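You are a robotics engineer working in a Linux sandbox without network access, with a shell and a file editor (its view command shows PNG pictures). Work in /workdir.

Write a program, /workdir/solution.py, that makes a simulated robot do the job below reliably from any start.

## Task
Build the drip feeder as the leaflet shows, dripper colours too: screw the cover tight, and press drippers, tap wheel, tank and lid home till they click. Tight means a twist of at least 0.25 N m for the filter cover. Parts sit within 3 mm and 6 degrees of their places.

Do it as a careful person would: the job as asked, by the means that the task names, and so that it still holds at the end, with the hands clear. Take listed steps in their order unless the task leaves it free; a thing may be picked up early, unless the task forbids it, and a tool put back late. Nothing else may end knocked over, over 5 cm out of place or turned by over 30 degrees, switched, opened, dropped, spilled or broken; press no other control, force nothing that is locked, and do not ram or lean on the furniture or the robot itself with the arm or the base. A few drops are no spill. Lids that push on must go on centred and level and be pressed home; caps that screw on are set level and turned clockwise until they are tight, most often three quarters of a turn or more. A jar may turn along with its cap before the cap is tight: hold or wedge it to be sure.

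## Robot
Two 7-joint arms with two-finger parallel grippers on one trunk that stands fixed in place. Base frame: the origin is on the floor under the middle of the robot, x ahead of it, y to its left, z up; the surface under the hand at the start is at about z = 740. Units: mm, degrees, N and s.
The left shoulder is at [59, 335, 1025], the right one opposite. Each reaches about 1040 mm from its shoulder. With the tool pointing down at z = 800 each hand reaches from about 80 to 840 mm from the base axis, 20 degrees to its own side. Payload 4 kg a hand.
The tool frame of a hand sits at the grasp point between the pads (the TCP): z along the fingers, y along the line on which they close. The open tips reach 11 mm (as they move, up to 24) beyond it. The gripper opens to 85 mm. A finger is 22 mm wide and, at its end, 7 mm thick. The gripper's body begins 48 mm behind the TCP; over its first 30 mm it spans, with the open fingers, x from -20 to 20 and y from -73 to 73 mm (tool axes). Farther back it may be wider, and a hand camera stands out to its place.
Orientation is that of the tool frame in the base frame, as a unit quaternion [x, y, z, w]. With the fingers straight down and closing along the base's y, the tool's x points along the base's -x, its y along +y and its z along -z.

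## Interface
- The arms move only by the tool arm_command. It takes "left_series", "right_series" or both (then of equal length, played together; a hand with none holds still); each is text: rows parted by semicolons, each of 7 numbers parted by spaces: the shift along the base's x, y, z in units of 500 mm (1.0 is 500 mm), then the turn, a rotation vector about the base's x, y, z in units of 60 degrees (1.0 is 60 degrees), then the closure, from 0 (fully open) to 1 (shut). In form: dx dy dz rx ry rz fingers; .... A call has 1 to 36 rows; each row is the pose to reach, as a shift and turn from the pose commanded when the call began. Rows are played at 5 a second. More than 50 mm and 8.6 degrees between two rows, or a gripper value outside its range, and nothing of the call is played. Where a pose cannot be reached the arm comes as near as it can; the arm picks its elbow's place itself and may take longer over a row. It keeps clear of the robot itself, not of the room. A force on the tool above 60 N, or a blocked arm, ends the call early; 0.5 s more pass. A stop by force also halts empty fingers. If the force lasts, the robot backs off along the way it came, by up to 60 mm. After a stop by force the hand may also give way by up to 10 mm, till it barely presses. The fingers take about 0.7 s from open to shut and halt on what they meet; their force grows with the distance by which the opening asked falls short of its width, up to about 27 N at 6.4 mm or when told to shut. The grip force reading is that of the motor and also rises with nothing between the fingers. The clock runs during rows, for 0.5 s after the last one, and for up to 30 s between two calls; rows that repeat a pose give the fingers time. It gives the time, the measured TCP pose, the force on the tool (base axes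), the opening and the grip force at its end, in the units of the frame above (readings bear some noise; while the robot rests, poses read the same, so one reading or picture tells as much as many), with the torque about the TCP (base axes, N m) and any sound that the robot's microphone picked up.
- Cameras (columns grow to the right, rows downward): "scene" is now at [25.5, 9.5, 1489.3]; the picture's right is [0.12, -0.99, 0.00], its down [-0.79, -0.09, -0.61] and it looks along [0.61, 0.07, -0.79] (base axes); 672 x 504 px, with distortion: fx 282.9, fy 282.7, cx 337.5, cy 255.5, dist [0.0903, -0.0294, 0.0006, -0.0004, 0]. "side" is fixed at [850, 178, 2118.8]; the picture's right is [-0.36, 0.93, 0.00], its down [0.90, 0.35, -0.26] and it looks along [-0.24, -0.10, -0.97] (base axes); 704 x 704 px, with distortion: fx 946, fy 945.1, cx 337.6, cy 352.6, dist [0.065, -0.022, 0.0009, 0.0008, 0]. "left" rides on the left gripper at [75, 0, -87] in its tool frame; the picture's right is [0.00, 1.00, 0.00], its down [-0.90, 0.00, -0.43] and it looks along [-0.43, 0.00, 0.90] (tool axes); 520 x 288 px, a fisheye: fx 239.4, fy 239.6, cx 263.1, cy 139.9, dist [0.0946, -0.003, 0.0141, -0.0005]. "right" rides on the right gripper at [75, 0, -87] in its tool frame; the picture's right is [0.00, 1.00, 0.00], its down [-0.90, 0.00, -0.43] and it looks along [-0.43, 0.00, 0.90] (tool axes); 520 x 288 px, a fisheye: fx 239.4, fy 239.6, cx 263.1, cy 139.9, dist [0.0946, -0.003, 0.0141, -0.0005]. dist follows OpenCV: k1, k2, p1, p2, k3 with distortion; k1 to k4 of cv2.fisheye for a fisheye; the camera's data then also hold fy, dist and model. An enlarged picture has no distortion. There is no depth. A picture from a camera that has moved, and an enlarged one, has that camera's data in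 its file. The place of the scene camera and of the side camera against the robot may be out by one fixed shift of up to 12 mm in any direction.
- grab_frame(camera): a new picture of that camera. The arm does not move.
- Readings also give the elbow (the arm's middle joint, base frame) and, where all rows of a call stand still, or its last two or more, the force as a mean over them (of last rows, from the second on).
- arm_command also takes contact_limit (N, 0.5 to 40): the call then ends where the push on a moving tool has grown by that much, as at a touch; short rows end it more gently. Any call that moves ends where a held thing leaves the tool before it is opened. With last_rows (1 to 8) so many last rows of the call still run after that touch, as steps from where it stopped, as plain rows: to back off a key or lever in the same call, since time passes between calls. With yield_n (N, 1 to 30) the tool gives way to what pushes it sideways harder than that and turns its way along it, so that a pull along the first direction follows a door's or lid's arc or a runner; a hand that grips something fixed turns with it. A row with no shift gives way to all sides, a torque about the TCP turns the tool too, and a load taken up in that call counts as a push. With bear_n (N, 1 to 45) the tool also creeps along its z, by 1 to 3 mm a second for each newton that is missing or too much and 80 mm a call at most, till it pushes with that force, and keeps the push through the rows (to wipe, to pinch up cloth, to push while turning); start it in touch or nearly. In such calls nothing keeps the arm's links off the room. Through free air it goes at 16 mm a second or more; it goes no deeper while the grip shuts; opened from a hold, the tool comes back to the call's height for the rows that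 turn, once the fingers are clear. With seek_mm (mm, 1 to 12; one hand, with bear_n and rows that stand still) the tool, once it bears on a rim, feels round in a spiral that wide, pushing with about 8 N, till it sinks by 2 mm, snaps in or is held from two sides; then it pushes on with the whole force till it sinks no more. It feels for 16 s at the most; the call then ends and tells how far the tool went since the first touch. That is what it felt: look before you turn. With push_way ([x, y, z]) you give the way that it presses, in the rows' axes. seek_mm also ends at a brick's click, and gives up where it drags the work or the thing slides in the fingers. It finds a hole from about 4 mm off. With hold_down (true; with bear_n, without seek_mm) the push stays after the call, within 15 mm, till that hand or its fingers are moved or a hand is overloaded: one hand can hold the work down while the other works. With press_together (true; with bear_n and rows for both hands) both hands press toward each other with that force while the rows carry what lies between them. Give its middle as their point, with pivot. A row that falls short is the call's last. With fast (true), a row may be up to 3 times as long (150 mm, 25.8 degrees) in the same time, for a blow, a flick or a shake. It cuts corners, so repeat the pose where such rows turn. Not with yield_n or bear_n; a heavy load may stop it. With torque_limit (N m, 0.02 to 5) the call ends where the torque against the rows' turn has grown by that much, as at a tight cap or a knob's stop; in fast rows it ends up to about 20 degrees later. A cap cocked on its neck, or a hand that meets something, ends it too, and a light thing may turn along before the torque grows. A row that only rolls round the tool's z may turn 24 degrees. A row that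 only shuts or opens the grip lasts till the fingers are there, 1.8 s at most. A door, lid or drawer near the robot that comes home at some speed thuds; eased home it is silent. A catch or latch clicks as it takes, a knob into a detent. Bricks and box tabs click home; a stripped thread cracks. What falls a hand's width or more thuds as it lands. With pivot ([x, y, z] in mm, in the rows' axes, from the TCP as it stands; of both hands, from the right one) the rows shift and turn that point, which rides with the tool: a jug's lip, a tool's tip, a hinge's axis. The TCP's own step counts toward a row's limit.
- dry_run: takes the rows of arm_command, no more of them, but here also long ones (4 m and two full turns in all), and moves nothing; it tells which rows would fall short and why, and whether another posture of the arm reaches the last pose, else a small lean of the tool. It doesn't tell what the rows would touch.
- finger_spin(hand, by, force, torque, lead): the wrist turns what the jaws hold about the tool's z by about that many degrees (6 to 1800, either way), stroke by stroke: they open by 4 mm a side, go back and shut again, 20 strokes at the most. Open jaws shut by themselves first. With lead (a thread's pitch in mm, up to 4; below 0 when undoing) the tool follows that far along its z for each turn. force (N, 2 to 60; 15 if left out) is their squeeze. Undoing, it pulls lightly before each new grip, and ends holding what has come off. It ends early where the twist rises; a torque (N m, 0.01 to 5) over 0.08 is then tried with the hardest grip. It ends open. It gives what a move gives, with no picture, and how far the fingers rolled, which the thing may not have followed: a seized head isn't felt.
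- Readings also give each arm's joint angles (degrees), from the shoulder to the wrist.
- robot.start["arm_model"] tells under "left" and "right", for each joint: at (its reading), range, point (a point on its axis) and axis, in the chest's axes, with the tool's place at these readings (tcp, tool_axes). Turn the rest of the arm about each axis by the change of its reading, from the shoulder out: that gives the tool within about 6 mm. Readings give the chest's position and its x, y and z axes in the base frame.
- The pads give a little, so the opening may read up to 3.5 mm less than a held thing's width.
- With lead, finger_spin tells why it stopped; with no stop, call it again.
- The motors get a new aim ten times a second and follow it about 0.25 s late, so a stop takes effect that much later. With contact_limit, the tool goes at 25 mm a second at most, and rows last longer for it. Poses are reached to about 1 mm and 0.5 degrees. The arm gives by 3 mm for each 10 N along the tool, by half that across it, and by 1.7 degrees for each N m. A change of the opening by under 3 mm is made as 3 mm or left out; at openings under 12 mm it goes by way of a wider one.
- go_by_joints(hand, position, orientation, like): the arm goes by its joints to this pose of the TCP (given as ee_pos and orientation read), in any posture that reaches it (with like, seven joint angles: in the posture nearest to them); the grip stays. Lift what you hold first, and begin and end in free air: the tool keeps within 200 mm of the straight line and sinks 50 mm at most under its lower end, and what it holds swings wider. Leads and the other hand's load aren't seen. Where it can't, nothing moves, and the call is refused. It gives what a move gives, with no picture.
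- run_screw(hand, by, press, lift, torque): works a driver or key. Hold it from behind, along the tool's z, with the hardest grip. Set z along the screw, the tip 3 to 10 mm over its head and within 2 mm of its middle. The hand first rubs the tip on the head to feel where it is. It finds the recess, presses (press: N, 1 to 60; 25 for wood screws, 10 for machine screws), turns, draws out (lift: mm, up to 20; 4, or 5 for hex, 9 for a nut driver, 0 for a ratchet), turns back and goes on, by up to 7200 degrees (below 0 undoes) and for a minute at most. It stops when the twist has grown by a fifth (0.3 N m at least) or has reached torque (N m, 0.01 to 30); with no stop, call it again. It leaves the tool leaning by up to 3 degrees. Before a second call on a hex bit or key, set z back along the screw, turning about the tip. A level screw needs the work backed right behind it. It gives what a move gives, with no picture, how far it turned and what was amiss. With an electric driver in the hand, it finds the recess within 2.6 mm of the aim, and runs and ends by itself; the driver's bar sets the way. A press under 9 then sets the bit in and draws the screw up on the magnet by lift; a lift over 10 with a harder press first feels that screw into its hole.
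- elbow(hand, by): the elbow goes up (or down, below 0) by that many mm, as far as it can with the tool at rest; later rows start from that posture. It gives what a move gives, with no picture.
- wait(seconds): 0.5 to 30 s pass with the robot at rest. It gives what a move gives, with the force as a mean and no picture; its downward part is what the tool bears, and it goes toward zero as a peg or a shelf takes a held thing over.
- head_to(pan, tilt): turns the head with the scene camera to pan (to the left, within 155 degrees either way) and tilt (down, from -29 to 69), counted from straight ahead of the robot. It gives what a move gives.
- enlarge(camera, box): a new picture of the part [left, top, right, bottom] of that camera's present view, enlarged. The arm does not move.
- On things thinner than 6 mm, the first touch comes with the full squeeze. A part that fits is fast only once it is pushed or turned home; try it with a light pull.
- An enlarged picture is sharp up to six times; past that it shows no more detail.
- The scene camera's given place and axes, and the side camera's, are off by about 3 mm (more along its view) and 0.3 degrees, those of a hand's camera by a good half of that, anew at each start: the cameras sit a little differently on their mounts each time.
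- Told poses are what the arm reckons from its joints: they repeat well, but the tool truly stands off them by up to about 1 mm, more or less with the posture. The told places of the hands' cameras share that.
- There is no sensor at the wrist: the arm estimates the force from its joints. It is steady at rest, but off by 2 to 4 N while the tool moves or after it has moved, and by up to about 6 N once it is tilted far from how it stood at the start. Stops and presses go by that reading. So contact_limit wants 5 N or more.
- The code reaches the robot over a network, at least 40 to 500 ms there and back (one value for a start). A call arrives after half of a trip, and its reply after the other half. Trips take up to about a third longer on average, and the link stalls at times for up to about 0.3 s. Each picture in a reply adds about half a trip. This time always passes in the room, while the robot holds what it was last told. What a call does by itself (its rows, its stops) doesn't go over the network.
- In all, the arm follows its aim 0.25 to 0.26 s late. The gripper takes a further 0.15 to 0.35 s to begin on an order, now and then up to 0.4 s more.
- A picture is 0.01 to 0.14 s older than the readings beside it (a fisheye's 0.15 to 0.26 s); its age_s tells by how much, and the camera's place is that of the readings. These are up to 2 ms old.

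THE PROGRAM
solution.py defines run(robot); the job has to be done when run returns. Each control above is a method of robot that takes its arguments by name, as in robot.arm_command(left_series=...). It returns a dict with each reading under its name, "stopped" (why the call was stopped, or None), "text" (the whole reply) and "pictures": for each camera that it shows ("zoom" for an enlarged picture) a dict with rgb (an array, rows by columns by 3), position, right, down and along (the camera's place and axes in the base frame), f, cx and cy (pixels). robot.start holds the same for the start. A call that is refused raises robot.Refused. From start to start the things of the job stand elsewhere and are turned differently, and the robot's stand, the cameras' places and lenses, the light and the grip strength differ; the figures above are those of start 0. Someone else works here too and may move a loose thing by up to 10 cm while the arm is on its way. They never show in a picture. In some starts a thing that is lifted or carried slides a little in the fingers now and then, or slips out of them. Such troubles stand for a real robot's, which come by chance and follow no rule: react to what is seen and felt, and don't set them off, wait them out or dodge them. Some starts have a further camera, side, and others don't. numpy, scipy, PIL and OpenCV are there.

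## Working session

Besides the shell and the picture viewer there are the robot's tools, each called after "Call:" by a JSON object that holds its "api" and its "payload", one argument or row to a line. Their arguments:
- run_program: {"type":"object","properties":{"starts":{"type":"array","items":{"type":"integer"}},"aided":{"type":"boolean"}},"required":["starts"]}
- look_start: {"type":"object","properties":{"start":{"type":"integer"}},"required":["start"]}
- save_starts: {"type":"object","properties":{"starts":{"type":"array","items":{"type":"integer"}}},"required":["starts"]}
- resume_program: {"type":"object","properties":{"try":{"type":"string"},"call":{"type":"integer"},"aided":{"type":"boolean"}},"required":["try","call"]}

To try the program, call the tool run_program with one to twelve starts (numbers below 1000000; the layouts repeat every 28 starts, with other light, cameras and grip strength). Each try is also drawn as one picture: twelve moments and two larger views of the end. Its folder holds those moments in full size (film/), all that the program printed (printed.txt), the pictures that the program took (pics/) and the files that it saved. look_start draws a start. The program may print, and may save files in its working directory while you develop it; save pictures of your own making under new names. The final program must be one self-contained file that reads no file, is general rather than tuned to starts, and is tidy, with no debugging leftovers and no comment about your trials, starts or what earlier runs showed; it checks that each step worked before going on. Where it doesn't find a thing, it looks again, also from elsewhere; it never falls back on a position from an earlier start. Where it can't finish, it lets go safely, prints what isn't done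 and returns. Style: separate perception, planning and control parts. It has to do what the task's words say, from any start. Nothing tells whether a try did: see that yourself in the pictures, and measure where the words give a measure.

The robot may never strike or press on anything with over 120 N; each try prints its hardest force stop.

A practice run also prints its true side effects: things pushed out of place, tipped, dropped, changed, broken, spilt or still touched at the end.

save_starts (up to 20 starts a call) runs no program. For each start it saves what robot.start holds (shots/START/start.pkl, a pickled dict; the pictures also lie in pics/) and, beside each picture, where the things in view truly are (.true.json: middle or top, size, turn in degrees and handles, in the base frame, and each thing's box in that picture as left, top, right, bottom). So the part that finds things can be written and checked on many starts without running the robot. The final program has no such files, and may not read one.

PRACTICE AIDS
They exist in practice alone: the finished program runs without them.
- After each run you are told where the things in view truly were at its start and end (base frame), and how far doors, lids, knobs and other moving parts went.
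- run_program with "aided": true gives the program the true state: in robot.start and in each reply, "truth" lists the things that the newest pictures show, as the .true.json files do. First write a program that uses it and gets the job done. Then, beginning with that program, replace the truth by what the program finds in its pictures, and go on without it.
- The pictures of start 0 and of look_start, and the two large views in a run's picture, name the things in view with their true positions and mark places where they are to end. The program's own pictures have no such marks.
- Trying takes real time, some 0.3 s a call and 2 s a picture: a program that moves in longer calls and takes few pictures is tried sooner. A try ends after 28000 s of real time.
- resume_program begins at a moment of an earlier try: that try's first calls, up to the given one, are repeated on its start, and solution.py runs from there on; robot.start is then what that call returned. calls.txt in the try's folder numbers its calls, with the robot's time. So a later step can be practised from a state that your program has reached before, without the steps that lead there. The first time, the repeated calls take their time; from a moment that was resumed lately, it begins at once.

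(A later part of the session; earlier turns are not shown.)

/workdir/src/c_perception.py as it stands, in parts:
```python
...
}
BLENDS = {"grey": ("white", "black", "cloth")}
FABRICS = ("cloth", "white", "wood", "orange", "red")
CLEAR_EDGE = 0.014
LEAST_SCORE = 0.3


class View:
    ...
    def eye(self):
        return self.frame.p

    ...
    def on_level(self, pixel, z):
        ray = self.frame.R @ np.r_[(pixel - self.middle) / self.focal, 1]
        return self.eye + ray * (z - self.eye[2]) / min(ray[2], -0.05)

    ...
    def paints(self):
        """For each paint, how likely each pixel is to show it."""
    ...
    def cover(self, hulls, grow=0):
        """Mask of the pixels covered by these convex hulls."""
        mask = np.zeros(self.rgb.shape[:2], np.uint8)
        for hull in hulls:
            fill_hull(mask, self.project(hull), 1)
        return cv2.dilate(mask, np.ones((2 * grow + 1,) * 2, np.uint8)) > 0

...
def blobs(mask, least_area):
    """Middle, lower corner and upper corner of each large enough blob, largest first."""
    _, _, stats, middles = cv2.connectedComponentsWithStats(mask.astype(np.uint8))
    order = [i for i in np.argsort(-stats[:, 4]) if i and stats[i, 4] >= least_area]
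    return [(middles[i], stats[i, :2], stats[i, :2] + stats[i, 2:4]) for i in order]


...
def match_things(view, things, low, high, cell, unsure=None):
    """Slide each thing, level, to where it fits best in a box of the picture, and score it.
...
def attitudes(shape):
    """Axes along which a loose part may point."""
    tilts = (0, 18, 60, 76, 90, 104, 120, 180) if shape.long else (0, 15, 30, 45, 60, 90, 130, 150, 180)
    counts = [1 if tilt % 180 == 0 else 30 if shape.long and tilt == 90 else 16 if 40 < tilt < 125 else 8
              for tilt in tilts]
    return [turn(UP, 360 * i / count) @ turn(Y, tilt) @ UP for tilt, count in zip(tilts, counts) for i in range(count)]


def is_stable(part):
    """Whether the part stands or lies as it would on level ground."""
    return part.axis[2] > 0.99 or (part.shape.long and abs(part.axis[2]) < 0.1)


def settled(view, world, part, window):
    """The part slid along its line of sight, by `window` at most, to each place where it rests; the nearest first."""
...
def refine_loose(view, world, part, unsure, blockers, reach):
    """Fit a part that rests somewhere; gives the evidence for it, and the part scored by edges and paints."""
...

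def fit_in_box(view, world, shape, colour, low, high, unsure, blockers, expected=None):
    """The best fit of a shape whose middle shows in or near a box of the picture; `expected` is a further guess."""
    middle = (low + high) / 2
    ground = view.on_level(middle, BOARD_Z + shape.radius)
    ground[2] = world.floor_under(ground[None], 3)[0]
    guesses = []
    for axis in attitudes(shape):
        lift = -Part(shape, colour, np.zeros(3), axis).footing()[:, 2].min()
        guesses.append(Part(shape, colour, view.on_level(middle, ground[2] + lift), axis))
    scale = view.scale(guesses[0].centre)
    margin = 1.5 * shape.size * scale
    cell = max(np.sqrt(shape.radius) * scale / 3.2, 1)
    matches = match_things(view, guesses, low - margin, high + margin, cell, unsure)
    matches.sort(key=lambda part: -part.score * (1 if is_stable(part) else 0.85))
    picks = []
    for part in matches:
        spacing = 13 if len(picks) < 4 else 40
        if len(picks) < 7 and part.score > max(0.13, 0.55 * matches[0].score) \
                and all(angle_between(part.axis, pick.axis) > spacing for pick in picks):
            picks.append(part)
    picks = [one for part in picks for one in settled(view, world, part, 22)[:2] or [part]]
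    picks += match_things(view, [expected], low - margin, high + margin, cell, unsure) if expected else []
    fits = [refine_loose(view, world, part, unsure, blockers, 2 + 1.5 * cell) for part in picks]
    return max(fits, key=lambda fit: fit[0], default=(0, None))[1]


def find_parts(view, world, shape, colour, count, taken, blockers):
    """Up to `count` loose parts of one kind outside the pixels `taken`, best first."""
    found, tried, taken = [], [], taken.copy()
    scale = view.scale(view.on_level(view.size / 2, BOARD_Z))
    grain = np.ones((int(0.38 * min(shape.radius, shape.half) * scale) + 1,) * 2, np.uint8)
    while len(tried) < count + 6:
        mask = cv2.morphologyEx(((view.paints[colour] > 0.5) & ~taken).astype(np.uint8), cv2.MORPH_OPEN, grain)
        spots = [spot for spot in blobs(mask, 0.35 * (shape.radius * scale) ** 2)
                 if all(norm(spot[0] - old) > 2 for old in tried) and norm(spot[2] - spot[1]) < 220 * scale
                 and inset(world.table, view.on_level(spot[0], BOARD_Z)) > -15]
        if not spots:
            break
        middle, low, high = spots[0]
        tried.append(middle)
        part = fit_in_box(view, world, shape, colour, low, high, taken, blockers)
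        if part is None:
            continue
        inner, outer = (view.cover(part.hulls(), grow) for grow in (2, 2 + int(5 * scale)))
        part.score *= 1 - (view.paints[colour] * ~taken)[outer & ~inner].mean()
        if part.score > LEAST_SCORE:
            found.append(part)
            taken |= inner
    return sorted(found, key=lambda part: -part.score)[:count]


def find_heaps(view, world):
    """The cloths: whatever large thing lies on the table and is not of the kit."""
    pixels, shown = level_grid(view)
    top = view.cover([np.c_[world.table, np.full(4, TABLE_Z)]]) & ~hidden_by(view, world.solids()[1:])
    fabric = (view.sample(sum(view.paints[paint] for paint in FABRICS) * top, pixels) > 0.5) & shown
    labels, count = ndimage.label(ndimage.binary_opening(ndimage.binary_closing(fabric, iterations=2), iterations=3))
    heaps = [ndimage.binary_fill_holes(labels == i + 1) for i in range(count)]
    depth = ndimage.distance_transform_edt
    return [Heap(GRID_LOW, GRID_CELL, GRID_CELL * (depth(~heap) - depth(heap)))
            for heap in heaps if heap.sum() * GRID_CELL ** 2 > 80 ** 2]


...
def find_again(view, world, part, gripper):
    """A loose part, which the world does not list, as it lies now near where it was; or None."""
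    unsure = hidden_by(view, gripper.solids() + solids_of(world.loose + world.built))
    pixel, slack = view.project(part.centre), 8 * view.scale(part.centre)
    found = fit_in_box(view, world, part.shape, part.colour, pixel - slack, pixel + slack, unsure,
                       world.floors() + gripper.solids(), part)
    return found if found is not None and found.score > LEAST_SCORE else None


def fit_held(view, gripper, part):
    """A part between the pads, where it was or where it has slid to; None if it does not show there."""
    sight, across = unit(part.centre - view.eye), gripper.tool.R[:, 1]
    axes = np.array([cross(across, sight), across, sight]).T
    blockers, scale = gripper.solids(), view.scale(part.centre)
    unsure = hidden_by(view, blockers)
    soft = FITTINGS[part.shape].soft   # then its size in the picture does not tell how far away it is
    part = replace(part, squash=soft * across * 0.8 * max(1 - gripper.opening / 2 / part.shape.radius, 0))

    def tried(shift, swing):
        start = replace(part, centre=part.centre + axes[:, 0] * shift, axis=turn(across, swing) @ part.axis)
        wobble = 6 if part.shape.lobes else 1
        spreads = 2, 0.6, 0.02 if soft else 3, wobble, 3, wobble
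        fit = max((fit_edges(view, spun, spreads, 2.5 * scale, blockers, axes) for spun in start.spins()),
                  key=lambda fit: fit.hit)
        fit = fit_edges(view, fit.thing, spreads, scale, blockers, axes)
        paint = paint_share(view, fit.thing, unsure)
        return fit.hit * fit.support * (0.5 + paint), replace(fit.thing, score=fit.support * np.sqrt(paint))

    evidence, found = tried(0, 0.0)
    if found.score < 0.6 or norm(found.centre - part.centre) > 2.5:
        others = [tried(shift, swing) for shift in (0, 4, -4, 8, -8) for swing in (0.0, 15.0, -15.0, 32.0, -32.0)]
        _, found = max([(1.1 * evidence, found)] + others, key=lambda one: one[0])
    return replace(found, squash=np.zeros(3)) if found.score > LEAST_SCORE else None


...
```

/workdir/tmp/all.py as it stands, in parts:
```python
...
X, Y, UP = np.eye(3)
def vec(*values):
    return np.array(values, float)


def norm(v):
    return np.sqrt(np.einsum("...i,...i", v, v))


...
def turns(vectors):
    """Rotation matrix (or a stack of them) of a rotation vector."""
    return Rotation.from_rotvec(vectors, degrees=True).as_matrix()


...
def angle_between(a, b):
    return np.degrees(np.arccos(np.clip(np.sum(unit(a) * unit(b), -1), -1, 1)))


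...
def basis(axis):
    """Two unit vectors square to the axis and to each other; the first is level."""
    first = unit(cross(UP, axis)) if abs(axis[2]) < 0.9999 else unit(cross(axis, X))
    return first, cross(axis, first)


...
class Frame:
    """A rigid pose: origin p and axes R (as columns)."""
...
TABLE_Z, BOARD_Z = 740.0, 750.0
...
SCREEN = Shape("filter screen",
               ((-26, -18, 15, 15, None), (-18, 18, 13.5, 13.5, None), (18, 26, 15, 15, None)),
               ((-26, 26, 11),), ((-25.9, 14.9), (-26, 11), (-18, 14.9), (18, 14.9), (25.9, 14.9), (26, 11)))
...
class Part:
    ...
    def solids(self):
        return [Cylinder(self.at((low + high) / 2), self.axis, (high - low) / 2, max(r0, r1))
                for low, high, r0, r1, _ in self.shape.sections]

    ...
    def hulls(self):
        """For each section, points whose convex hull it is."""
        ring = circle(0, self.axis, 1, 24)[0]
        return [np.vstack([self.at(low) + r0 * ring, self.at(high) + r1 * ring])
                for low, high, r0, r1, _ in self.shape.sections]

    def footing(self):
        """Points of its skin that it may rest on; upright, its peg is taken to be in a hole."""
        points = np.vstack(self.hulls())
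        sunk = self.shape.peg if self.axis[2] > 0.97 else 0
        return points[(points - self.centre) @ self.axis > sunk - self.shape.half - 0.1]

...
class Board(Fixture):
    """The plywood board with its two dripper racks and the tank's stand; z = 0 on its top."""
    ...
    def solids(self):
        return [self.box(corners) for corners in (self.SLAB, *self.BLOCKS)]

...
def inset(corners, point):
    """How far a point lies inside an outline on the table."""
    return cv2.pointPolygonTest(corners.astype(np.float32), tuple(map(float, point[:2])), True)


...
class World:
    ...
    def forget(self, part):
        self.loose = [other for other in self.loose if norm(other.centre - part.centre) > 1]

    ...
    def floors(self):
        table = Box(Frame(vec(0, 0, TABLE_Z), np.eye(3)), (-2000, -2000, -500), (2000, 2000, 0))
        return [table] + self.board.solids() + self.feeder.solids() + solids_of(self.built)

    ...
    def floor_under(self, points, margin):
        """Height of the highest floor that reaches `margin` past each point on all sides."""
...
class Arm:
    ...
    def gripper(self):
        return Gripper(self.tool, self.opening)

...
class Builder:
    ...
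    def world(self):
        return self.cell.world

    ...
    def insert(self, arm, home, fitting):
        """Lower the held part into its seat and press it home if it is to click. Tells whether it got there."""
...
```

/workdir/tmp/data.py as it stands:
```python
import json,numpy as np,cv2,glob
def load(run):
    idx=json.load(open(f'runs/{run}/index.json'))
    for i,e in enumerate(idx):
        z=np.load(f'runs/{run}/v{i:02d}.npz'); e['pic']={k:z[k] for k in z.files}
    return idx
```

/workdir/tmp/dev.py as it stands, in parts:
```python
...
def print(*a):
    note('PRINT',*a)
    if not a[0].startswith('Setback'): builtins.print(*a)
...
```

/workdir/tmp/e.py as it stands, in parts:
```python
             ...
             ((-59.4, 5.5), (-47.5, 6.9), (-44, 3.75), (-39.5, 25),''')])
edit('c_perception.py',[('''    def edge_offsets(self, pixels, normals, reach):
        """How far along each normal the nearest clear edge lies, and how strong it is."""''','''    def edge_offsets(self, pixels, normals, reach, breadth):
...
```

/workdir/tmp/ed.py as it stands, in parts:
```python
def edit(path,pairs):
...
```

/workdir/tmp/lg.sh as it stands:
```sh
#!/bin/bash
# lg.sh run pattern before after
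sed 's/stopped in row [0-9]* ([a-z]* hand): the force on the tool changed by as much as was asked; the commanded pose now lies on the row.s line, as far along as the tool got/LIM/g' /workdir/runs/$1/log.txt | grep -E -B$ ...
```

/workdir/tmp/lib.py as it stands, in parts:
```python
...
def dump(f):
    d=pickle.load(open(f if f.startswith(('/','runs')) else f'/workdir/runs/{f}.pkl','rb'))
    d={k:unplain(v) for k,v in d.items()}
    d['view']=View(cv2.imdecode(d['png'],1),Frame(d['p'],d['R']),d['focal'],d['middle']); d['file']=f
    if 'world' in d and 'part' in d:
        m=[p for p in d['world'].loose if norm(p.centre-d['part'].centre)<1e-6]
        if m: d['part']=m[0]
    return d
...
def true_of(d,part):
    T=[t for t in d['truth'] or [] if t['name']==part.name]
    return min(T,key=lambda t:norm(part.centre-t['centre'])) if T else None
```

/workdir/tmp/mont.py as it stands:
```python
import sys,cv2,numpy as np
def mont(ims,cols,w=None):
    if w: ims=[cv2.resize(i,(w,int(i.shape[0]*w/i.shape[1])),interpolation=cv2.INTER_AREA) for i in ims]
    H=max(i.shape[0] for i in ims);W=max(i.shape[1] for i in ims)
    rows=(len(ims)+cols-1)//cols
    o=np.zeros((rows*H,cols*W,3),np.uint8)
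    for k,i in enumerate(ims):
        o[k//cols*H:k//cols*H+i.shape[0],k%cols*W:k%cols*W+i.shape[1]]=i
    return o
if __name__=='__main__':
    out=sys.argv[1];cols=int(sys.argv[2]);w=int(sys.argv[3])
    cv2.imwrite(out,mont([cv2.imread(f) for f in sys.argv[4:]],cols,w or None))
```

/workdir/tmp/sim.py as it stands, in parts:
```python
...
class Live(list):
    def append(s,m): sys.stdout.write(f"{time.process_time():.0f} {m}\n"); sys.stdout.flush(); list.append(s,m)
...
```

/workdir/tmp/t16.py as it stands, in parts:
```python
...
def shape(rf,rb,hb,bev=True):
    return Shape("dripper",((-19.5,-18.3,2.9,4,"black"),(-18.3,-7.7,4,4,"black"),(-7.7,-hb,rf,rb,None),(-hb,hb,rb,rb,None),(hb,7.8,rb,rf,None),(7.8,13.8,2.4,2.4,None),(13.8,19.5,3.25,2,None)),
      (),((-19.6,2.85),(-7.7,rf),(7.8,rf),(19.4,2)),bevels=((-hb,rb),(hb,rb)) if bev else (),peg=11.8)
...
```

```bash
cd /workdir && grep -n -i "seal\|setback" runs/018_start6/log.txt | cut -c1-220 | head -30; echo; grep -n -i "seal\|setback" runs/018_start18/log.txt | cut -c1-220 | head -30
```

```text
277:PRINT Setback: the left hand finds no clear way.
295:PRINT Setback: the left hand finds no clear way.
371:== orange seal fit left c7.1 at [729.4 683.3 752.2] ax [ 0.7 -0.  -0.7] mid [-8.8 -0.  23.3] open 48.0 z [ 0.4 -0.1 -0.9] gz [ 0.6  0.4 -0.7] 0.3s
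373: d74 again orange seal moved [11.1  5.9  2.7] ax [-0.29, -0.86, 0.43] s 0.6 err [144.5 500.2  -1.1] tilt 0/65
374:== orange seal SHIFT left c10.1 at [740.5 689.2 754.9] ax [-0.7  0.  -0.7] mid [-4.  -0.  20.5] open 41.64 z [ 0.1  0.3 -0.9] gz [-0.3 -0.3 -0.9] 6.4s
376: d75 again orange seal moved [ 0.4 -5.1  1.3] ax [0.12, 0.99, -0.06] s 0.56 err [144.9 495.1   0.2] tilt 0/94
377:== orange seal fit left c10.7 at [740.9 684.1 756.2] ax [ 1.   0.  -0.1] mid [-9.5 -0.  21.6] open 42.0 z [ 0.5 -0.2 -0.9] gz [-0.3 -0.9 -0.1] 6.3s
379: d76 again orange seal moved [-6.  -3.6 -0.3] ax [0.44, 0.89, 0.05] s 0.54 err [138.9 491.5  -0.1] tilt 0/87
380:== orange seal fit left c15.8 at [734.9 680.5 755.9] ax [ 1.  -0.  -0.1] mid [-9.5  0.  21.6] open 48.0 z [ 0.4 -0.2 -0.9] gz [-0.3 -0.9 -0.1] 7.3s
382: d77 again orange seal moved [-13.6  -5.4  -8.1] ax [-0.15, -0.04, 0.99] s 0.42 err [125.4 486.1  -8.2] tilt 0/9
383:== orange seal fit left c4.4 at [721.4 675.1 747.8] ax [-0.  0. -1.] mid [ 7.   0.  24.1] open 48.0 z [ 0.2  0.  -1. ] gz [ 0.  0. -1.] 0.7s
385: d78 again orange seal NONE err [125.4 486.1  -8.2] tilt 0/9
386:PRINT Setback: the orange seal is not where it was.
389:== orange seal fit left c3.1 at [595.4 189.8 756.5] ax [ 0. -0. -1.] mid [-0.  -0.  24.1] open 48.0 z [-0.  0. -1.] gz [ 0.  0. -1.] 4.9s
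391: d80 again orange seal moved [2.5 0.2 0.8] ax [0.0, 0.0, 1.0] s 0.75 err [1.9 1.  1.3] tilt 0/0
415: d91 seated orange seal [-0.2  0.3  1.3] lean 0.36 err [2.  1.6 0.7] tilt 0/0
416: d92 upright orange seal [-0.7 -0.3  0.6] hit 175 sup 0.93 err [1.6 1.  0.1] tilt 0/0

94:PRINT Setback: the fingers missed the blue dripper.
245:== orange seal fit left c22.5 at [872.  551.  756.1] ax [ 1.  -0.  -0.1] mid [-9.5 -0.  21.6] open 48.0 z [ 0.6 -0.2 -0.8] gz [-0.  -1.  -0.1] 8.1s
248: d67 again orange seal moved [16.1  2.8 10.1] ax [-0.38, 0.04, -0.92] s 0.31 err [172.1 587.8  10.1] tilt 0/157
249:== orange seal SHIFT left c17.4 at [888.1 553.8 766.1] ax [-0.7 -0.3  0.6] mid [ 4.   0.7 16. ] open 48.12 z [ 0.4  0.5 -0.8] gz [-0.3 -0.7 -0.7] 21.9s
251: d68 again orange seal moved [  7.6 -17.1 -10.1] ax [-1.0, 0.01, -0.03] s 0.35 err [179.7 570.6   0.1] tilt 0/92
252:== orange seal fit left c16.5 at [895.7 536.6 756.1] ax [ 0.9 -0.  -0.4] mid [-9.3 -0.  22.5] open 48.0 z [ 0.4  0.2 -0.9] gz [-0.  -0.9 -0.4] 6.9s
254: d69 again orange seal moved [-16.4  10.8  -0.1] ax [1.0, -0.01, -0.0] s 0.32 err [163.3 581.5  -0. ] tilt 0/90
255:== orange seal SHIFT left c20.4 at [879.3 547.5 756. ] ax [0.8 0.2 0.6] mid [-7.  -0.4 16. ] open 48.22 z [ 0.6  0.1 -0.8] gz [-0.3 -0.7 -0.7] 18.3s
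258: d70 again orange seal moved [ -3.1 -13.6  -9.4] ax [0.0, -0.0, 1.0] s 0.32 err [160.2 567.9  -9.4] tilt 0/0
264:PRINT Setback: the fingers missed the orange seal.
267:== orange seal fit right c3.3 at [714.5 -33.9 756.5] ax [ 0.2 -0.  -1. ] mid [-7.4  0.  24. ] open 48.0 z [ 0.1  0.2 -1. ] gz [ 0.   0.2 -1. ] 2.1s
269: d72 again orange seal moved [ 0.9 -0.1  1.1] ax [0.0, 0.0, 1.0] s 0.75 err [-0.6  0.   1.6] tilt 0/0
293: d83 seated orange seal [-0.2  0.4  0.7] lean 0.4 err [-1.3  0.5  1.3] tilt 0/0
294: d84 upright orange seal [0.1 0.2 0.4] hit 171 sup 0.9 err [-1.   0.2  0.9] tilt 0/0
```

```bash
cd /workdir && grep -n "survey" runs/018_start6/log.txt runs/018_start18/log.txt | cut -c1-200; python3 tmp/mont.py tmp/m.jpg 2 800 runs/018_start6/d000.jpg runs/018_start18/d000.jpg runs/018_start6/d074.jpg runs/018_start18/d067.jpg
```

```text
runs/018_start6/log.txt:12: d0 survey 12/12 19s [87, 76, 77, 76, 81, 79, 84, 72, 81, 60, 80, 65]
runs/018_start6/log.txt:280: d47 survey 7/7 17s [82, 86, 70, 81, 59, 80, 66]
runs/018_start6/log.txt:296: d48 survey 7/7 17s [82, 85, 70, 39, 59, 80, 65]
runs/018_start6/log.txt:388: d79 survey 4/4 10s [86, 80, 59, 80]
runs/018_start18/log.txt:13: d0 survey 12/12 14s [81, 75, 84, 77, 84, 69, 89, 72, 47, 73, 84, 76]
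runs/018_start18/log.txt:96: d23 survey 9/9 14s [86, 76, 76, 87, 70, 44, 71, 84, 76]
runs/018_start18/log.txt:266: d71 survey 4/4 6s [88, 80, 70, 84]
```

View /workdir/tmp/m.jpg

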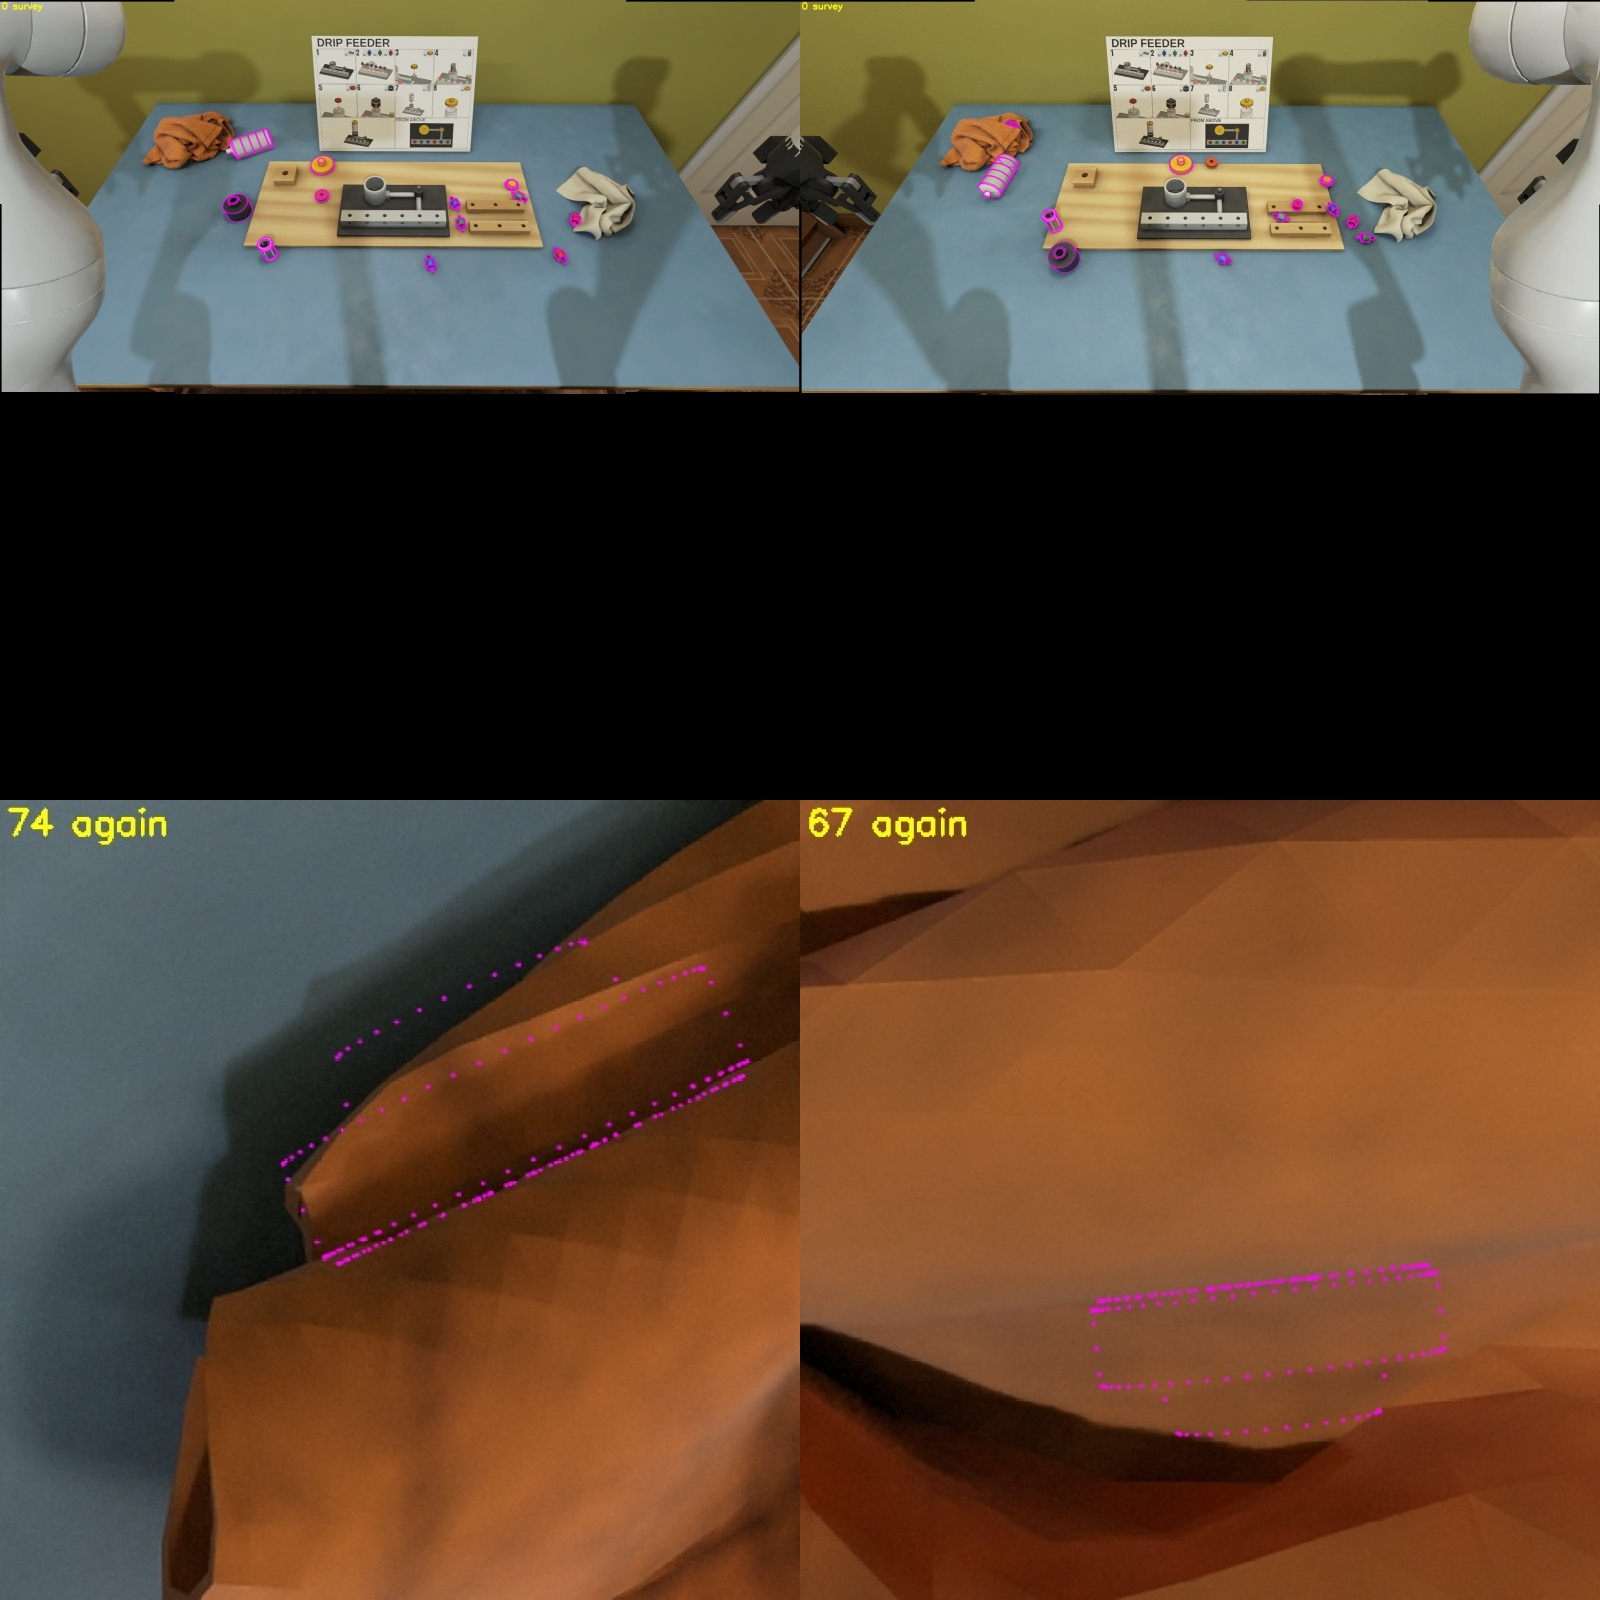

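```bash
cd /workdir && export OMP_NUM_THREADS=1 OPENBLAS_NUM_THREADS=1 && cat > tmp/e100.py <<'EOF'
import sys; sys.path.insert(0,'/workdir/tmp')
from ed import edit
edit('c_perception.py',[
('BLENDS = {"grey": ("white", "black", "cloth")}','''BLENDS = {"grey": ("white", "black", "cloth"), "warm": ("red", "orange")}
KIN = {"red": "warm", "orange": "warm"}   # paints that shade into each other in a cloth's folds'''),
(('def find_parts(','def find_heaps('),'''def isolation(view, part, unsure):
    """How much of a band around a part's picture is not of its own paint."""
    inner, outer = (view.cover(part.hulls(), grow) for grow in (2, 2 + int(5 * view.scale(part.centre))))
    alike = (view.paints[KIN.get(part.colour, part.colour)] * ~unsure)[outer & ~inner]
    return 1 - alike.sum() / max(len(alike), 1)


def dyed_cloth(view, colour, scale):
    """Mask of the stretches of a part's paint that are far too large to be a part."""
    if colour not in KIN:
        return np.zeros(view.rgb.shape[:2], bool)
    mask = (view.paints[KIN[colour]] > 0.5).astype(np.uint8)
    labels, _ = ndimage.label(cv2.morphologyEx(mask, cv2.MORPH_CLOSE, np.ones((int(6 * scale) + 1,) * 2, np.uint8)))
    return (np.bincount(labels.ravel()) > (65 * scale) ** 2)[labels] & (labels > 0)


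def find_parts(view, world, shape, colour, count, taken, blockers):
    """Up to `count` loose parts of one kind outside the pixels `taken`, best first."""
    found, tried, taken = [], [], taken.copy()
    scale = view.scale(view.on_level(view.size / 2, BOARD_Z))
    grain = np.ones((int(0.38 * min(shape.radius, shape.half) * scale) + 1,) * 2, np.uint8)
    cloth = dyed_cloth(view, colour, scale)
    while len(tried) < count + 6:
        mask = cv2.morphologyEx(((view.paints[colour] > 0.5) & ~taken).astype(np.uint8), cv2.MORPH_OPEN, grain) > 0
        spots = [(trust, *spot) for trust, region in ((1, ~cloth), (0.6, cloth))
                 for spot in blobs(mask & region, 0.35 * (shape.radius * scale) ** 2)
                 if all(norm(spot[0] - old) > 2 for old in tried) and norm(spot[2] - spot[1]) < 220 * scale
                 and inset(world.table, view.on_level(spot[0], BOARD_Z)) > -15]
        if not spots:
            break
        trust, middle, low, high = spots[0]
        tried.append(middle)
        part = fit_in_box(view, world, shape, colour, low, high, taken, blockers)
        if part is None:
            continue
        part.score *= trust * isolation(view, part, taken)
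        if part.score > LEAST_SCORE:
            found.append(part)
            taken |= view.cover(part.hulls(), 2)
    return sorted(found, key=lambda part: -part.score)[:count]


'''),
])
EOF
python3 tmp/e100.py; cat tmp/ed.py; grep -n "def find_heaps" src/c_perception.py; cat tmp/t34.py; cat tmp/t35.py
```

```text
def edit(path,pairs):
    path=path if '/' in path else '/workdir/src/'+path
    s=open(path).read()
    for a,b in pairs:
        if isinstance(a,tuple):
            i=s.index(a[0]); j=s.index(a[1],i) if a[1] else len(s); s=s[:i]+b+s[j:]
        else:
            assert s.count(a)==1,(s.count(a),a); s=s.replace(a,b)
    open(path,'w').write(s)
457:def find_heaps(view, world):
# regression of find_again on saved views: t34.py k n [pattern]
from lib import *
k,n=map(int,sys.argv[1:3]); E=[]; t0=time.time()
F=sorted(glob.glob('runs/%s/d*.pkl'%(sys.argv[3] if len(sys.argv)>3 else '*_start*')))
F=[f for f in F if pickle.load(open(f,'rb'))['tag']=='again'][k::n]
for f in F:
    d=dump(f)
    if not d['truth']: continue
    w=d['world']; p=d['part']; w.forget(p)
    if '016_start5/' in f: w.board=Board(Frame(vec(639,-90,750),np.eye(3)))
    r=find_again(d['view'],w,p,d['gripper']); t=true_of(d,r or p)
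    if t is None: print(f[5:-4],p.name,'not in view',r and round(r.score,2)); continue
    if r is None: print(f[5:-4],p.name,'NONE; true is off by',t['centre']-p.centre); continue
    e=r.centre-t['centre']; da=angle_between(r.axis,UP)-t['tilt']
    if p.shape is SCREEN: da=min(abs(da),abs(180-angle_between(r.axis,UP)-t['tilt']))
    E.append(norm(e))
    if norm(e)>3 or abs(da)>6: print(f[5:-4],p.name,e,round(da),round(r.score,2))
print(len(E),'median',np.median(E).round(2),'time',round((time.time()-t0)/len(E),2))
from lib import *
import lib
rl=lib.refine_loose; ims=[]
def f(view,world,part,*a):
    e,r=rl(view,world,part,*a); L.append((e,r)); return e,r
lib.refine_loose=f
for n in sys.argv[1:]:
    d=dump(n); w=d['world']; p=d['part']; w.forget(p); L=[]
    find_again(d['view'],w,p,d['gripper']); L.sort(key=lambda x:-x[0])
    t=true_of(d,L[0][1] if L else p) or dict(centre=p.centre,tilt=-1)
    print(n,p.name,'tilt',t['tilt'],'|',*[f"{e:.0f} s{r.score:.2f} t{angle_between(r.axis,UP):.0f} d{norm(r.centre-t['centre']):.0f} |" for e,r in L[:5]])
    ims+=[draw(d['view'],[r for e,r in L[:1]],w.floors())]
ims+=[0*ims[0]]*(-len(ims)%4)
cv2.imwrite('tmp/m.jpg',np.vstack([np.hstack([cv2.resize(i,(400,400)) for i in ims[k:k+4]]) for k in range(0,len(ims),4)]))
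```

```bash
cd /workdir && export OMP_NUM_THREADS=1 OPENBLAS_NUM_THREADS=1 && python3 tmp/t35.py 018_start17/d115 018_start17/d118 018_start2/d095 018_start6/d074; grep -n "tank" runs/018_start17/log.txt | cut -c1-200 | head -20
```

```text
018_start17/d115 feed tank tilt 97 | 149 s0.29 t90 d16 | 116 s0.24 t90 d5 | 90 s0.21 t90 d4 | 75 s0.19 t90 d8 | 45 s0.16 t104 d43 |
018_start17/d118 feed tank tilt 97 | 141 s0.29 t90 d26 | 135 s0.28 t90 d4 | 79 s0.21 t90 d16 | 73 s0.19 t90 d30 | 67 s0.19 t76 d39 |
018_start2/d095 feed tank tilt 97 | 273 s0.38 t98 d14 | 100 s0.23 t90 d64 | 91 s0.23 t90 d56 | 73 s0.19 t90 d59 | 38 s0.13 t90 d80 |
018_start6/d074 orange seal tilt 0 | 58 s0.53 t65 d528 | 51 s0.45 t37 d515 | 46 s0.43 t93 d516 | 27 s0.28 t37 d502 | 23 s0.24 t30 d502 |
467:== feed tank fit left c1.9 at [630.4 438.9 776.7] ax [ 0.8  0.  -0.5] mid [-8.4 -0.  19.7] open 70.0 z [-0.2  0.5 -0.8] gz [-0.3 -0.8 -0.5] 1.0s
470: d115 again feed tank NONE err [-9.6 12.9  3.7] tilt 97/90
471:PRINT Setback: the feed tank is not where it was.
477:== feed tank fit left c1.5 at [634.3 433.2 775.3] ax [ 0.5 -0.  -0.8] mid [-5.3  0.  26.7] open 70.0 z [ 0.2  0.7 -0.6] gz [ 0.5 -0.3 -0.8] 0.7s
479: d118 again feed tank NONE err [-5.7  7.2  2.3] tilt 97/77
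480:PRINT Setback: the feed tank is not where it was.
486:== feed tank fit left c2.6 at [638.8 426.3 772.7] ax [ 0.8 -0.  -0.5] mid [ 8.4 -0.   8.8] open 70.0 z [ 0.6 -0.5 -0.6] gz [ 0.1 -0.8 -0.5] 0.9s
489: d121 again feed tank moved [ 1.2 -0.4  0.4] ax [-0.17, 0.98, -0.13] s 0.72 err [-0.  -0.1  0.1] tilt 97/97
511:== tank lid fit left c1.5 at [698.  251.8 763. ] ax [ 0. -0. -1.] mid [ 0.  -0.  26.4] open 33.6 z [-0. -0. -1.] gz [ 0.  0. -1.] 0.6s
513: d128 again tank lid moved [ 0.  -0.8 -0.6] ax [-0.0, 0.0, 1.0] s 0.64 err [-1.  -1.  -0.6] tilt 0/0
```

View /workdir/tmp/m.jpg

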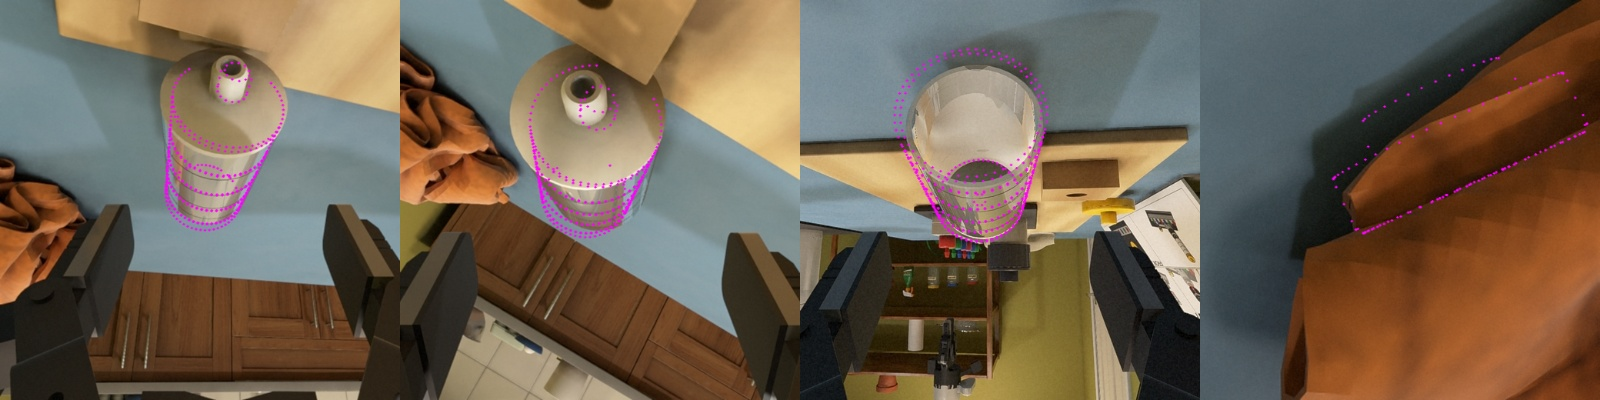

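```bash
cd /workdir && export OMP_NUM_THREADS=1 OPENBLAS_NUM_THREADS=1 && cat > tmp/e101.py <<'EOF'
import sys; sys.path.insert(0,'/workdir/tmp')
from ed import edit
edit('c_perception.py',[
('LEAST_SCORE = 0.3\n','LEAST_SCORE, GOOD_SCORE = 0.3, 0.6\n'),
('abs(part.axis[2]) < 0.1)','abs(part.axis[2]) < 0.07)'),
(('def fit_in_box(','def isolation('),'''def fit_in_box(view, world, shape, colour, low, high, unsure, blockers, expected=None):
    """The best fit of a shape whose middle shows in or near a box of the picture.

    With `expected`, the part as it was last seen, a poor fit is tried anew from attitudes close to it.
    """
    def resting(axis):
        lift = -Part(shape, colour, np.zeros(3), axis).footing()[:, 2].min()
        return Part(shape, colour, view.on_level((low + high) / 2, ground + lift), axis)

    def matched(parts):
        return match_things(view, parts, low - margin, high + margin, cell, unsure)

    def refined(parts):
        rests = [one for part in parts for one in settled(view, world, part, 22)[:2] or [part]]
        return [refine_loose(view, world, part, unsure, blockers, 2 + 1.5 * cell) for part in rests]

    ground = world.floor_under(view.on_level((low + high) / 2, BOARD_Z + shape.radius)[None], 3)[0]
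    scale = view.scale(resting(UP).centre)
    margin, cell = 1.5 * shape.size * scale, max(np.sqrt(shape.radius) * scale / 3.2, 1)
    matches = matched([resting(axis) for axis in attitudes(shape)])
    matches.sort(key=lambda part: -part.score * (1 if is_stable(part) else 0.85))
    picks = []
    for part in matches:
        spacing = 13 if len(picks) < 4 else 40
        if len(picks) < 7 and part.score > max(0.13, 0.55 * matches[0].score) \\
                and all(angle_between(part.axis, pick.axis) > spacing for pick in picks):
            picks.append(part)
    fits = refined(picks + (matched([expected]) if expected else []))
    for _ in range(2 if expected else 0):
        best = best_of(fits)
        if best.score < GOOD_SCORE:
            level, steep = basis(best.axis)
            fits += refined(matched([replace(best, axis=turns(a * level + b * steep) @ best.axis)
                                     for a in (-7, 0, 7) for b in (-7, 0, 7)]))
    return best_of(fits)


def best_of(fits):
    """Of pairs of evidence and part, the part with the most; None if there are none."""
    return max(fits, key=lambda fit: fit[0], default=(0, None))[1]


'''),
('''                       world.floors() + gripper.solids(), part)
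    return found if found is not None and found.score > LEAST_SCORE else None
''','''                       world.floors() + gripper.solids(), part)
    found.score *= isolation(view, found, unsure) if part.colour in KIN else 1
    return found if found.score > LEAST_SCORE else None
'''),
('''    if found.score < 0.6 or norm''','''    if found.score < GOOD_SCORE or norm'''),
('''        _, found = max([(1.1 * evidence, found)] + others, key=lambda one: one[0])''','''        found = best_of([(1.1 * evidence, found)] + others)'''),
])
EOF
python3 tmp/e101.py; python3 tmp/t35.py 018_start17/d115 018_start17/d118 018_start2/d095 018_start6/d074
cat > tmp/t47.py <<'EOF'
# regression of find_again with score distribution: t47.py k n [pattern]
from lib import *
import lib
lib.LEAST_SCORE=0
k,n=map(int,sys.argv[1:3]); E=[]; t0=time.time()
F=sorted(glob.glob('runs/%s/d*.pkl'%(sys.argv[3] if len(sys.argv)>3 else '*_start*')))
F=[f for f in F if pickle.load(open(f,'rb'))['tag']=='again'][k::n]
for f in F:
    d=dump(f)
    if not d['truth']: continue
    w=d['world']; p=d['part']; w.forget(p)
    if '016_start5/' in f: w.board=Board(Frame(vec(639,-90,750),np.eye(3)))
    r=find_again(d['view'],w,p,d['gripper']); t=true_of(d,r or p)
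    if t is None or r is None: print(f[5:-4],p.name,'not in view',r and round(r.score,2)); continue
    e=r.centre-t['centre']; da=angle_between(r.axis,UP)-t['tilt']
    if p.shape is SCREEN: da=min(abs(da),abs(180-angle_between(r.axis,UP)-t['tilt']))
    E.append(norm(e))
    bad=norm(e)>3 or abs(da)>6
    if bad or r.score<.52: print('BAD' if bad else 'low',f[5:-4],p.name,e.round(1),round(da),round(r.score,2),flush=True)
print(len(E),'median',np.median(E).round(2),'time',round((time.time()-t0)/len(E),2))
EOF
(python3 tmp/t47.py 0 2 > tmp/o0.txt 2>&1 & python3 tmp/t47.py 1 2 > tmp/o1.txt 2>&1; wait); sort tmp/o0.txt tmp/o1.txt
```

```text
018_start17/d115 feed tank tilt 97 | 742 s0.68 t97 d2 | 300 s0.40 t85 d15 | 149 s0.29 t90 d16 | 88 s0.20 t90 d4 | 45 s0.16 t104 d43 |
018_start17/d118 feed tank tilt 97 | 558 s0.65 t97 d2 | 549 s0.62 t97 d3 | 531 s0.63 t97 d2 | 526 s0.63 t97 d2 | 280 s0.46 t100 d3 |
018_start2/d095 feed tank tilt 97 | 292 s0.40 t99 d11 | 217 s0.32 t90 d40 | 217 s0.32 t90 d40 | 201 s0.32 t90 d47 | 201 s0.32 t90 d47 |
018_start6/d074 orange seal tilt 0 | 90 s0.28 t65 d521 | 90 s0.58 t65 d521 | 89 s0.57 t65 d521 | 58 s0.53 t65 d528 | 54 s0.46 t56 d523 |
205 median 1.44 time 1.04
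206 median 1.53 time 1.07
BAD 011_start4/d016 green dripper [-1.3  3.6 -0.5] 0 0.74
BAD 011_start4/d036 filter cover [22.2 -4.1  8. ] 17 0.18
BAD 014_start21/d025 red dripper [0.  3.  0.1] 0 0.66
BAD 014_start21/d057 filter screen [-3.  -0.7 -0.7] 0 0.61
BAD 014_start21/d093 orange seal [-0.9  0.1  4.6] 0 0.42
BAD 014_start21/d095 orange seal [-1.8  0.9  4.3] 0 0.33
BAD 014_start21/d107 orange seal [-3.5 -0.6  1.1] -1 0.44
BAD 014_start21/d109 orange seal [ 59.1  -0.8 -64.7] 16 0.01
BAD 014_start21/d112 orange seal [ 35.6 -20.9 -49.3] 75 0.62
BAD 014_start21/d113 orange seal [ 38.4  -7.  -49.5] 75 0.02
BAD 014_start21/d116 orange seal [ 48.3  -3.3 -63.8] -13 0.01
BAD 014_start21/d119 orange seal [ 61.7  -1.8 -65.3] 4 0.01
BAD 014_start21/d122 orange seal [ 50.9  -4.6 -62.9] -4 0.01
BAD 014_start21/d124 orange seal [165.  622.7 -70.6] 34 0.17
BAD 014_start21/d126 orange seal [160.  628.1 -67.1] 76 0.21
BAD 014_start21/d127 orange seal [143.6 629.8 -66.7] 82 0.17
BAD 014_start21/d129 orange seal [126.5 618.5 -71.4] 30 0.15
BAD 014_start21/d130 orange seal [126.7 623.7 -76.6] -13 0.16
BAD 014_start21/d131 orange seal [123.5 632.2 -67.1] 76 0.26
BAD 014_start21/d132 orange seal [141.9 630.2 -69.3] 41 0.16
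BAD 016_start24/d001 blue dripper [-2.8 -1.2  0.2] 0 0.55
BAD 016_start5/d024 red dripper [2.7 1.6 0.9] -1 0.57
BAD 018_start1/d049 tap wheel [ 1.2  2.9 -0.3] 0 0.7
BAD 018_start15/d023 blue dripper [ 2.   0.3 -9.3] 24 0.55
BAD 018_start15/d024 blue dripper [ 1.8  0.3 -7.1] 24 0.49
BAD 018_start18/d067 orange seal [235.7 575.5  -4.5] 159 0.08
BAD 018_start18/d068 orange seal [161.5 588.1  -1.8] 59 0.1
BAD 018_start18/d069 orange seal [198.9 580.9  -4.1] 43 0.23
BAD 018_start18/d070 orange seal [162.7 569.2  -3.7] 160 0.08
BAD 018_start2/d095 feed tank [ 0.2 10.9  1.2] 2 0.4
BAD 018_start3/d033 green dripper [-3.2 -1.2 -0.8] 0 0.82
BAD 018_start3/d097 feed tank [-2.  -4.  -0.4] 0 0.58
BAD 018_start6/d074 orange seal [146.7 499.4  -1.2] 65 0.28
BAD 018_start6/d075 orange seal [156.7 493.6   0.2] 94 0.23
BAD 018_start6/d076 orange seal [146.1 493.    0.8] 100 0.14
BAD 018_start6/d077 orange seal [123.9 488.   -8.1] 8 0.19
BAD 018_start6/d078 orange seal [145.3 489.4  -0.1] 82 0.1
low 018_start11/d132 filter cover [-1.2 -0.4  0.6] 0 0.51
low 018_start18/d085 filter cover [-1.2  0.1  0.2] -1 0.49
low 018_start2/d078 filter cover [-1.2 -0.5 -0. ] -1 0.49
```

```bash
cd /workdir && export OMP_NUM_THREADS=1 OPENBLAS_NUM_THREADS=1 && python3 tmp/t35.py 018_start15/d023 018_start15/d024 018_start2/d095 014_start21/d112 018_start3/d097 011_start4/d036 014_start21/d095 018_start18/d085; tmp/lg.sh 018_start15 "d23 again" 1 16 180
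```

```text
018_start15/d023 blue dripper tilt 0 | 54 s0.55 t24 d10 | 51 s0.48 t13 d2 | 51 s0.48 t13 d2 | 48 s0.49 t14 d3 | 33 s0.49 t24 d6 |
018_start15/d024 blue dripper tilt 0 | 42 s0.49 t24 d7 | 41 s0.48 t24 d7 | 41 s0.48 t24 d7 | 40 s0.48 t24 d7 | 40 s0.48 t24 d7 |
018_start2/d095 feed tank tilt 97 | 292 s0.40 t99 d11 | 217 s0.32 t90 d40 | 217 s0.32 t90 d40 | 201 s0.32 t90 d47 | 201 s0.32 t90 d47 |
014_start21/d112 orange seal tilt 13 | 28 s0.62 t88 d64 | 24 s0.58 t87 d64 | 11 s0.42 t121 d77 | 10 s0.21 t56 d79 | 7 s0.26 t36 d66 |
018_start3/d097 feed tank tilt 90 | 716 s0.58 t90 d4 | 704 s0.58 t90 d5 | 694 s0.57 t90 d5 | 682 s0.57 t90 d5 | 388 s0.47 t90 d33 |
011_start4/d036 filter cover tilt 0 | 26 s0.18 t17 d24 | 23 s0.18 t15 d23 | 23 s0.17 t17 d24 | 22 s0.17 t18 d24 | 20 s0.16 t16 d24 |
014_start21/d095 orange seal tilt 0 | 76 s0.33 t0 d5 | 76 s0.33 t0 d5 | 76 s0.33 t0 d5 | 76 s0.33 t0 d5 | 76 s0.33 t0 d5 |
018_start18/d085 filter cover tilt 11 | 204 s0.49 t10 d1 | 204 s0.49 t10 d1 | 204 s0.49 t10 d1 | 203 s0.49 t10 d1 | 203 s0.49 t10 d1 |
  #119 t246 r 20 p [547.2 -73.3 851.6] F [-1.3 -0.3  1.3] Tz 0.18 o 36.8 g 0.0
 d23 again blue dripper moved [-24.5   3.9  28.2] ax [0.4, 0.03, 0.91] s 0.56 err [ 1.9  0.4 -9.1] tilt 0/24
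== blue dripper fit right c4.3 at [519.9 -69.6 785.9] ax [-0.4  0.  -0.9] mid [ 0.   0.  23.8] open 30.5 z [ 0.  0. -1.] gz [ 0.4  0.1 -0.9] 4.3s
  #122 t254 r 5 p [520.2 -69.7 879.6] F [ 0.2 -0.5 -0.1] Tz 0.14 o 30.8 g 0.2
 d24 again blue dripper moved [-0.2 -0.1  2.3] ax [0.43, 0.06, 0.9] s 0.48 err [ 1.7  0.3 -6.8] tilt 0/25
  #124 t256 r 2 p [525.1 -68.8 880.7] F [-0.9  0.7  0.5] Tz 0.12 o 30.8 g 0.0
  #125 t257 r 3 p [524.3 -68.8 840.1] F [-0.1  0.5  1.7] Tz 0.12 o 30.8 g 0.0
  #126 t260 r 7 contact_limit=8 p [524.1 -69.  810.4] F [-0.9  1.   1.4] Tz 0.13 o 30.8 g 0.1
  #127 t262 r 3 p [524.2 -69.1 810.5] F [-0.9  1.   1.7] Tz 0.13 o 20.8 g 32.8
  #128 t263 r 5 p [524.9 -69.4 861. ] F [ 0.3 -1.   0. ] Tz -0.1 o 20.8 g 32.6
  #130 t266 r 9 p [511.7 -70.7 848.7] F [2.2 1.6 0.3] Tz 0.02 o 20.8 g 32.5
 d25 held slid [ 2.2 -0.1 -5.9] swung [  0.6 -24.   -0.4] s 0.65 err [-0.3 -0.3 -0.9] tilt 25/24
 d26 mate (array([-0.8, -2.6,  0.5]), -0.2) hit 1538 sup 0.79
 d27 mate (array([ 0.3,  0.2, -0.2]), -0.0) hit 573 sup 0.66
PRINT Setback: the blue dripper has slid too far in the fingers.
  #134 t271 r wait seconds=1 p [511.7 -70.6 848.6] F [2.3 1.6 0.3] Tz 0.03 o 20.8 g 33.0
 d28 held slid [ 0.  -0.1 -0.2] swung [-0.1 -0.  -0. ] s 0.66 err [-0.4 -0.3 -0.9] tilt 25/24
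  #137 t275 r 15 p [383.2 -26.8 793.8] F [3.7 2.  2.4] Tz -0.45 o 20.8 g 32.9
```

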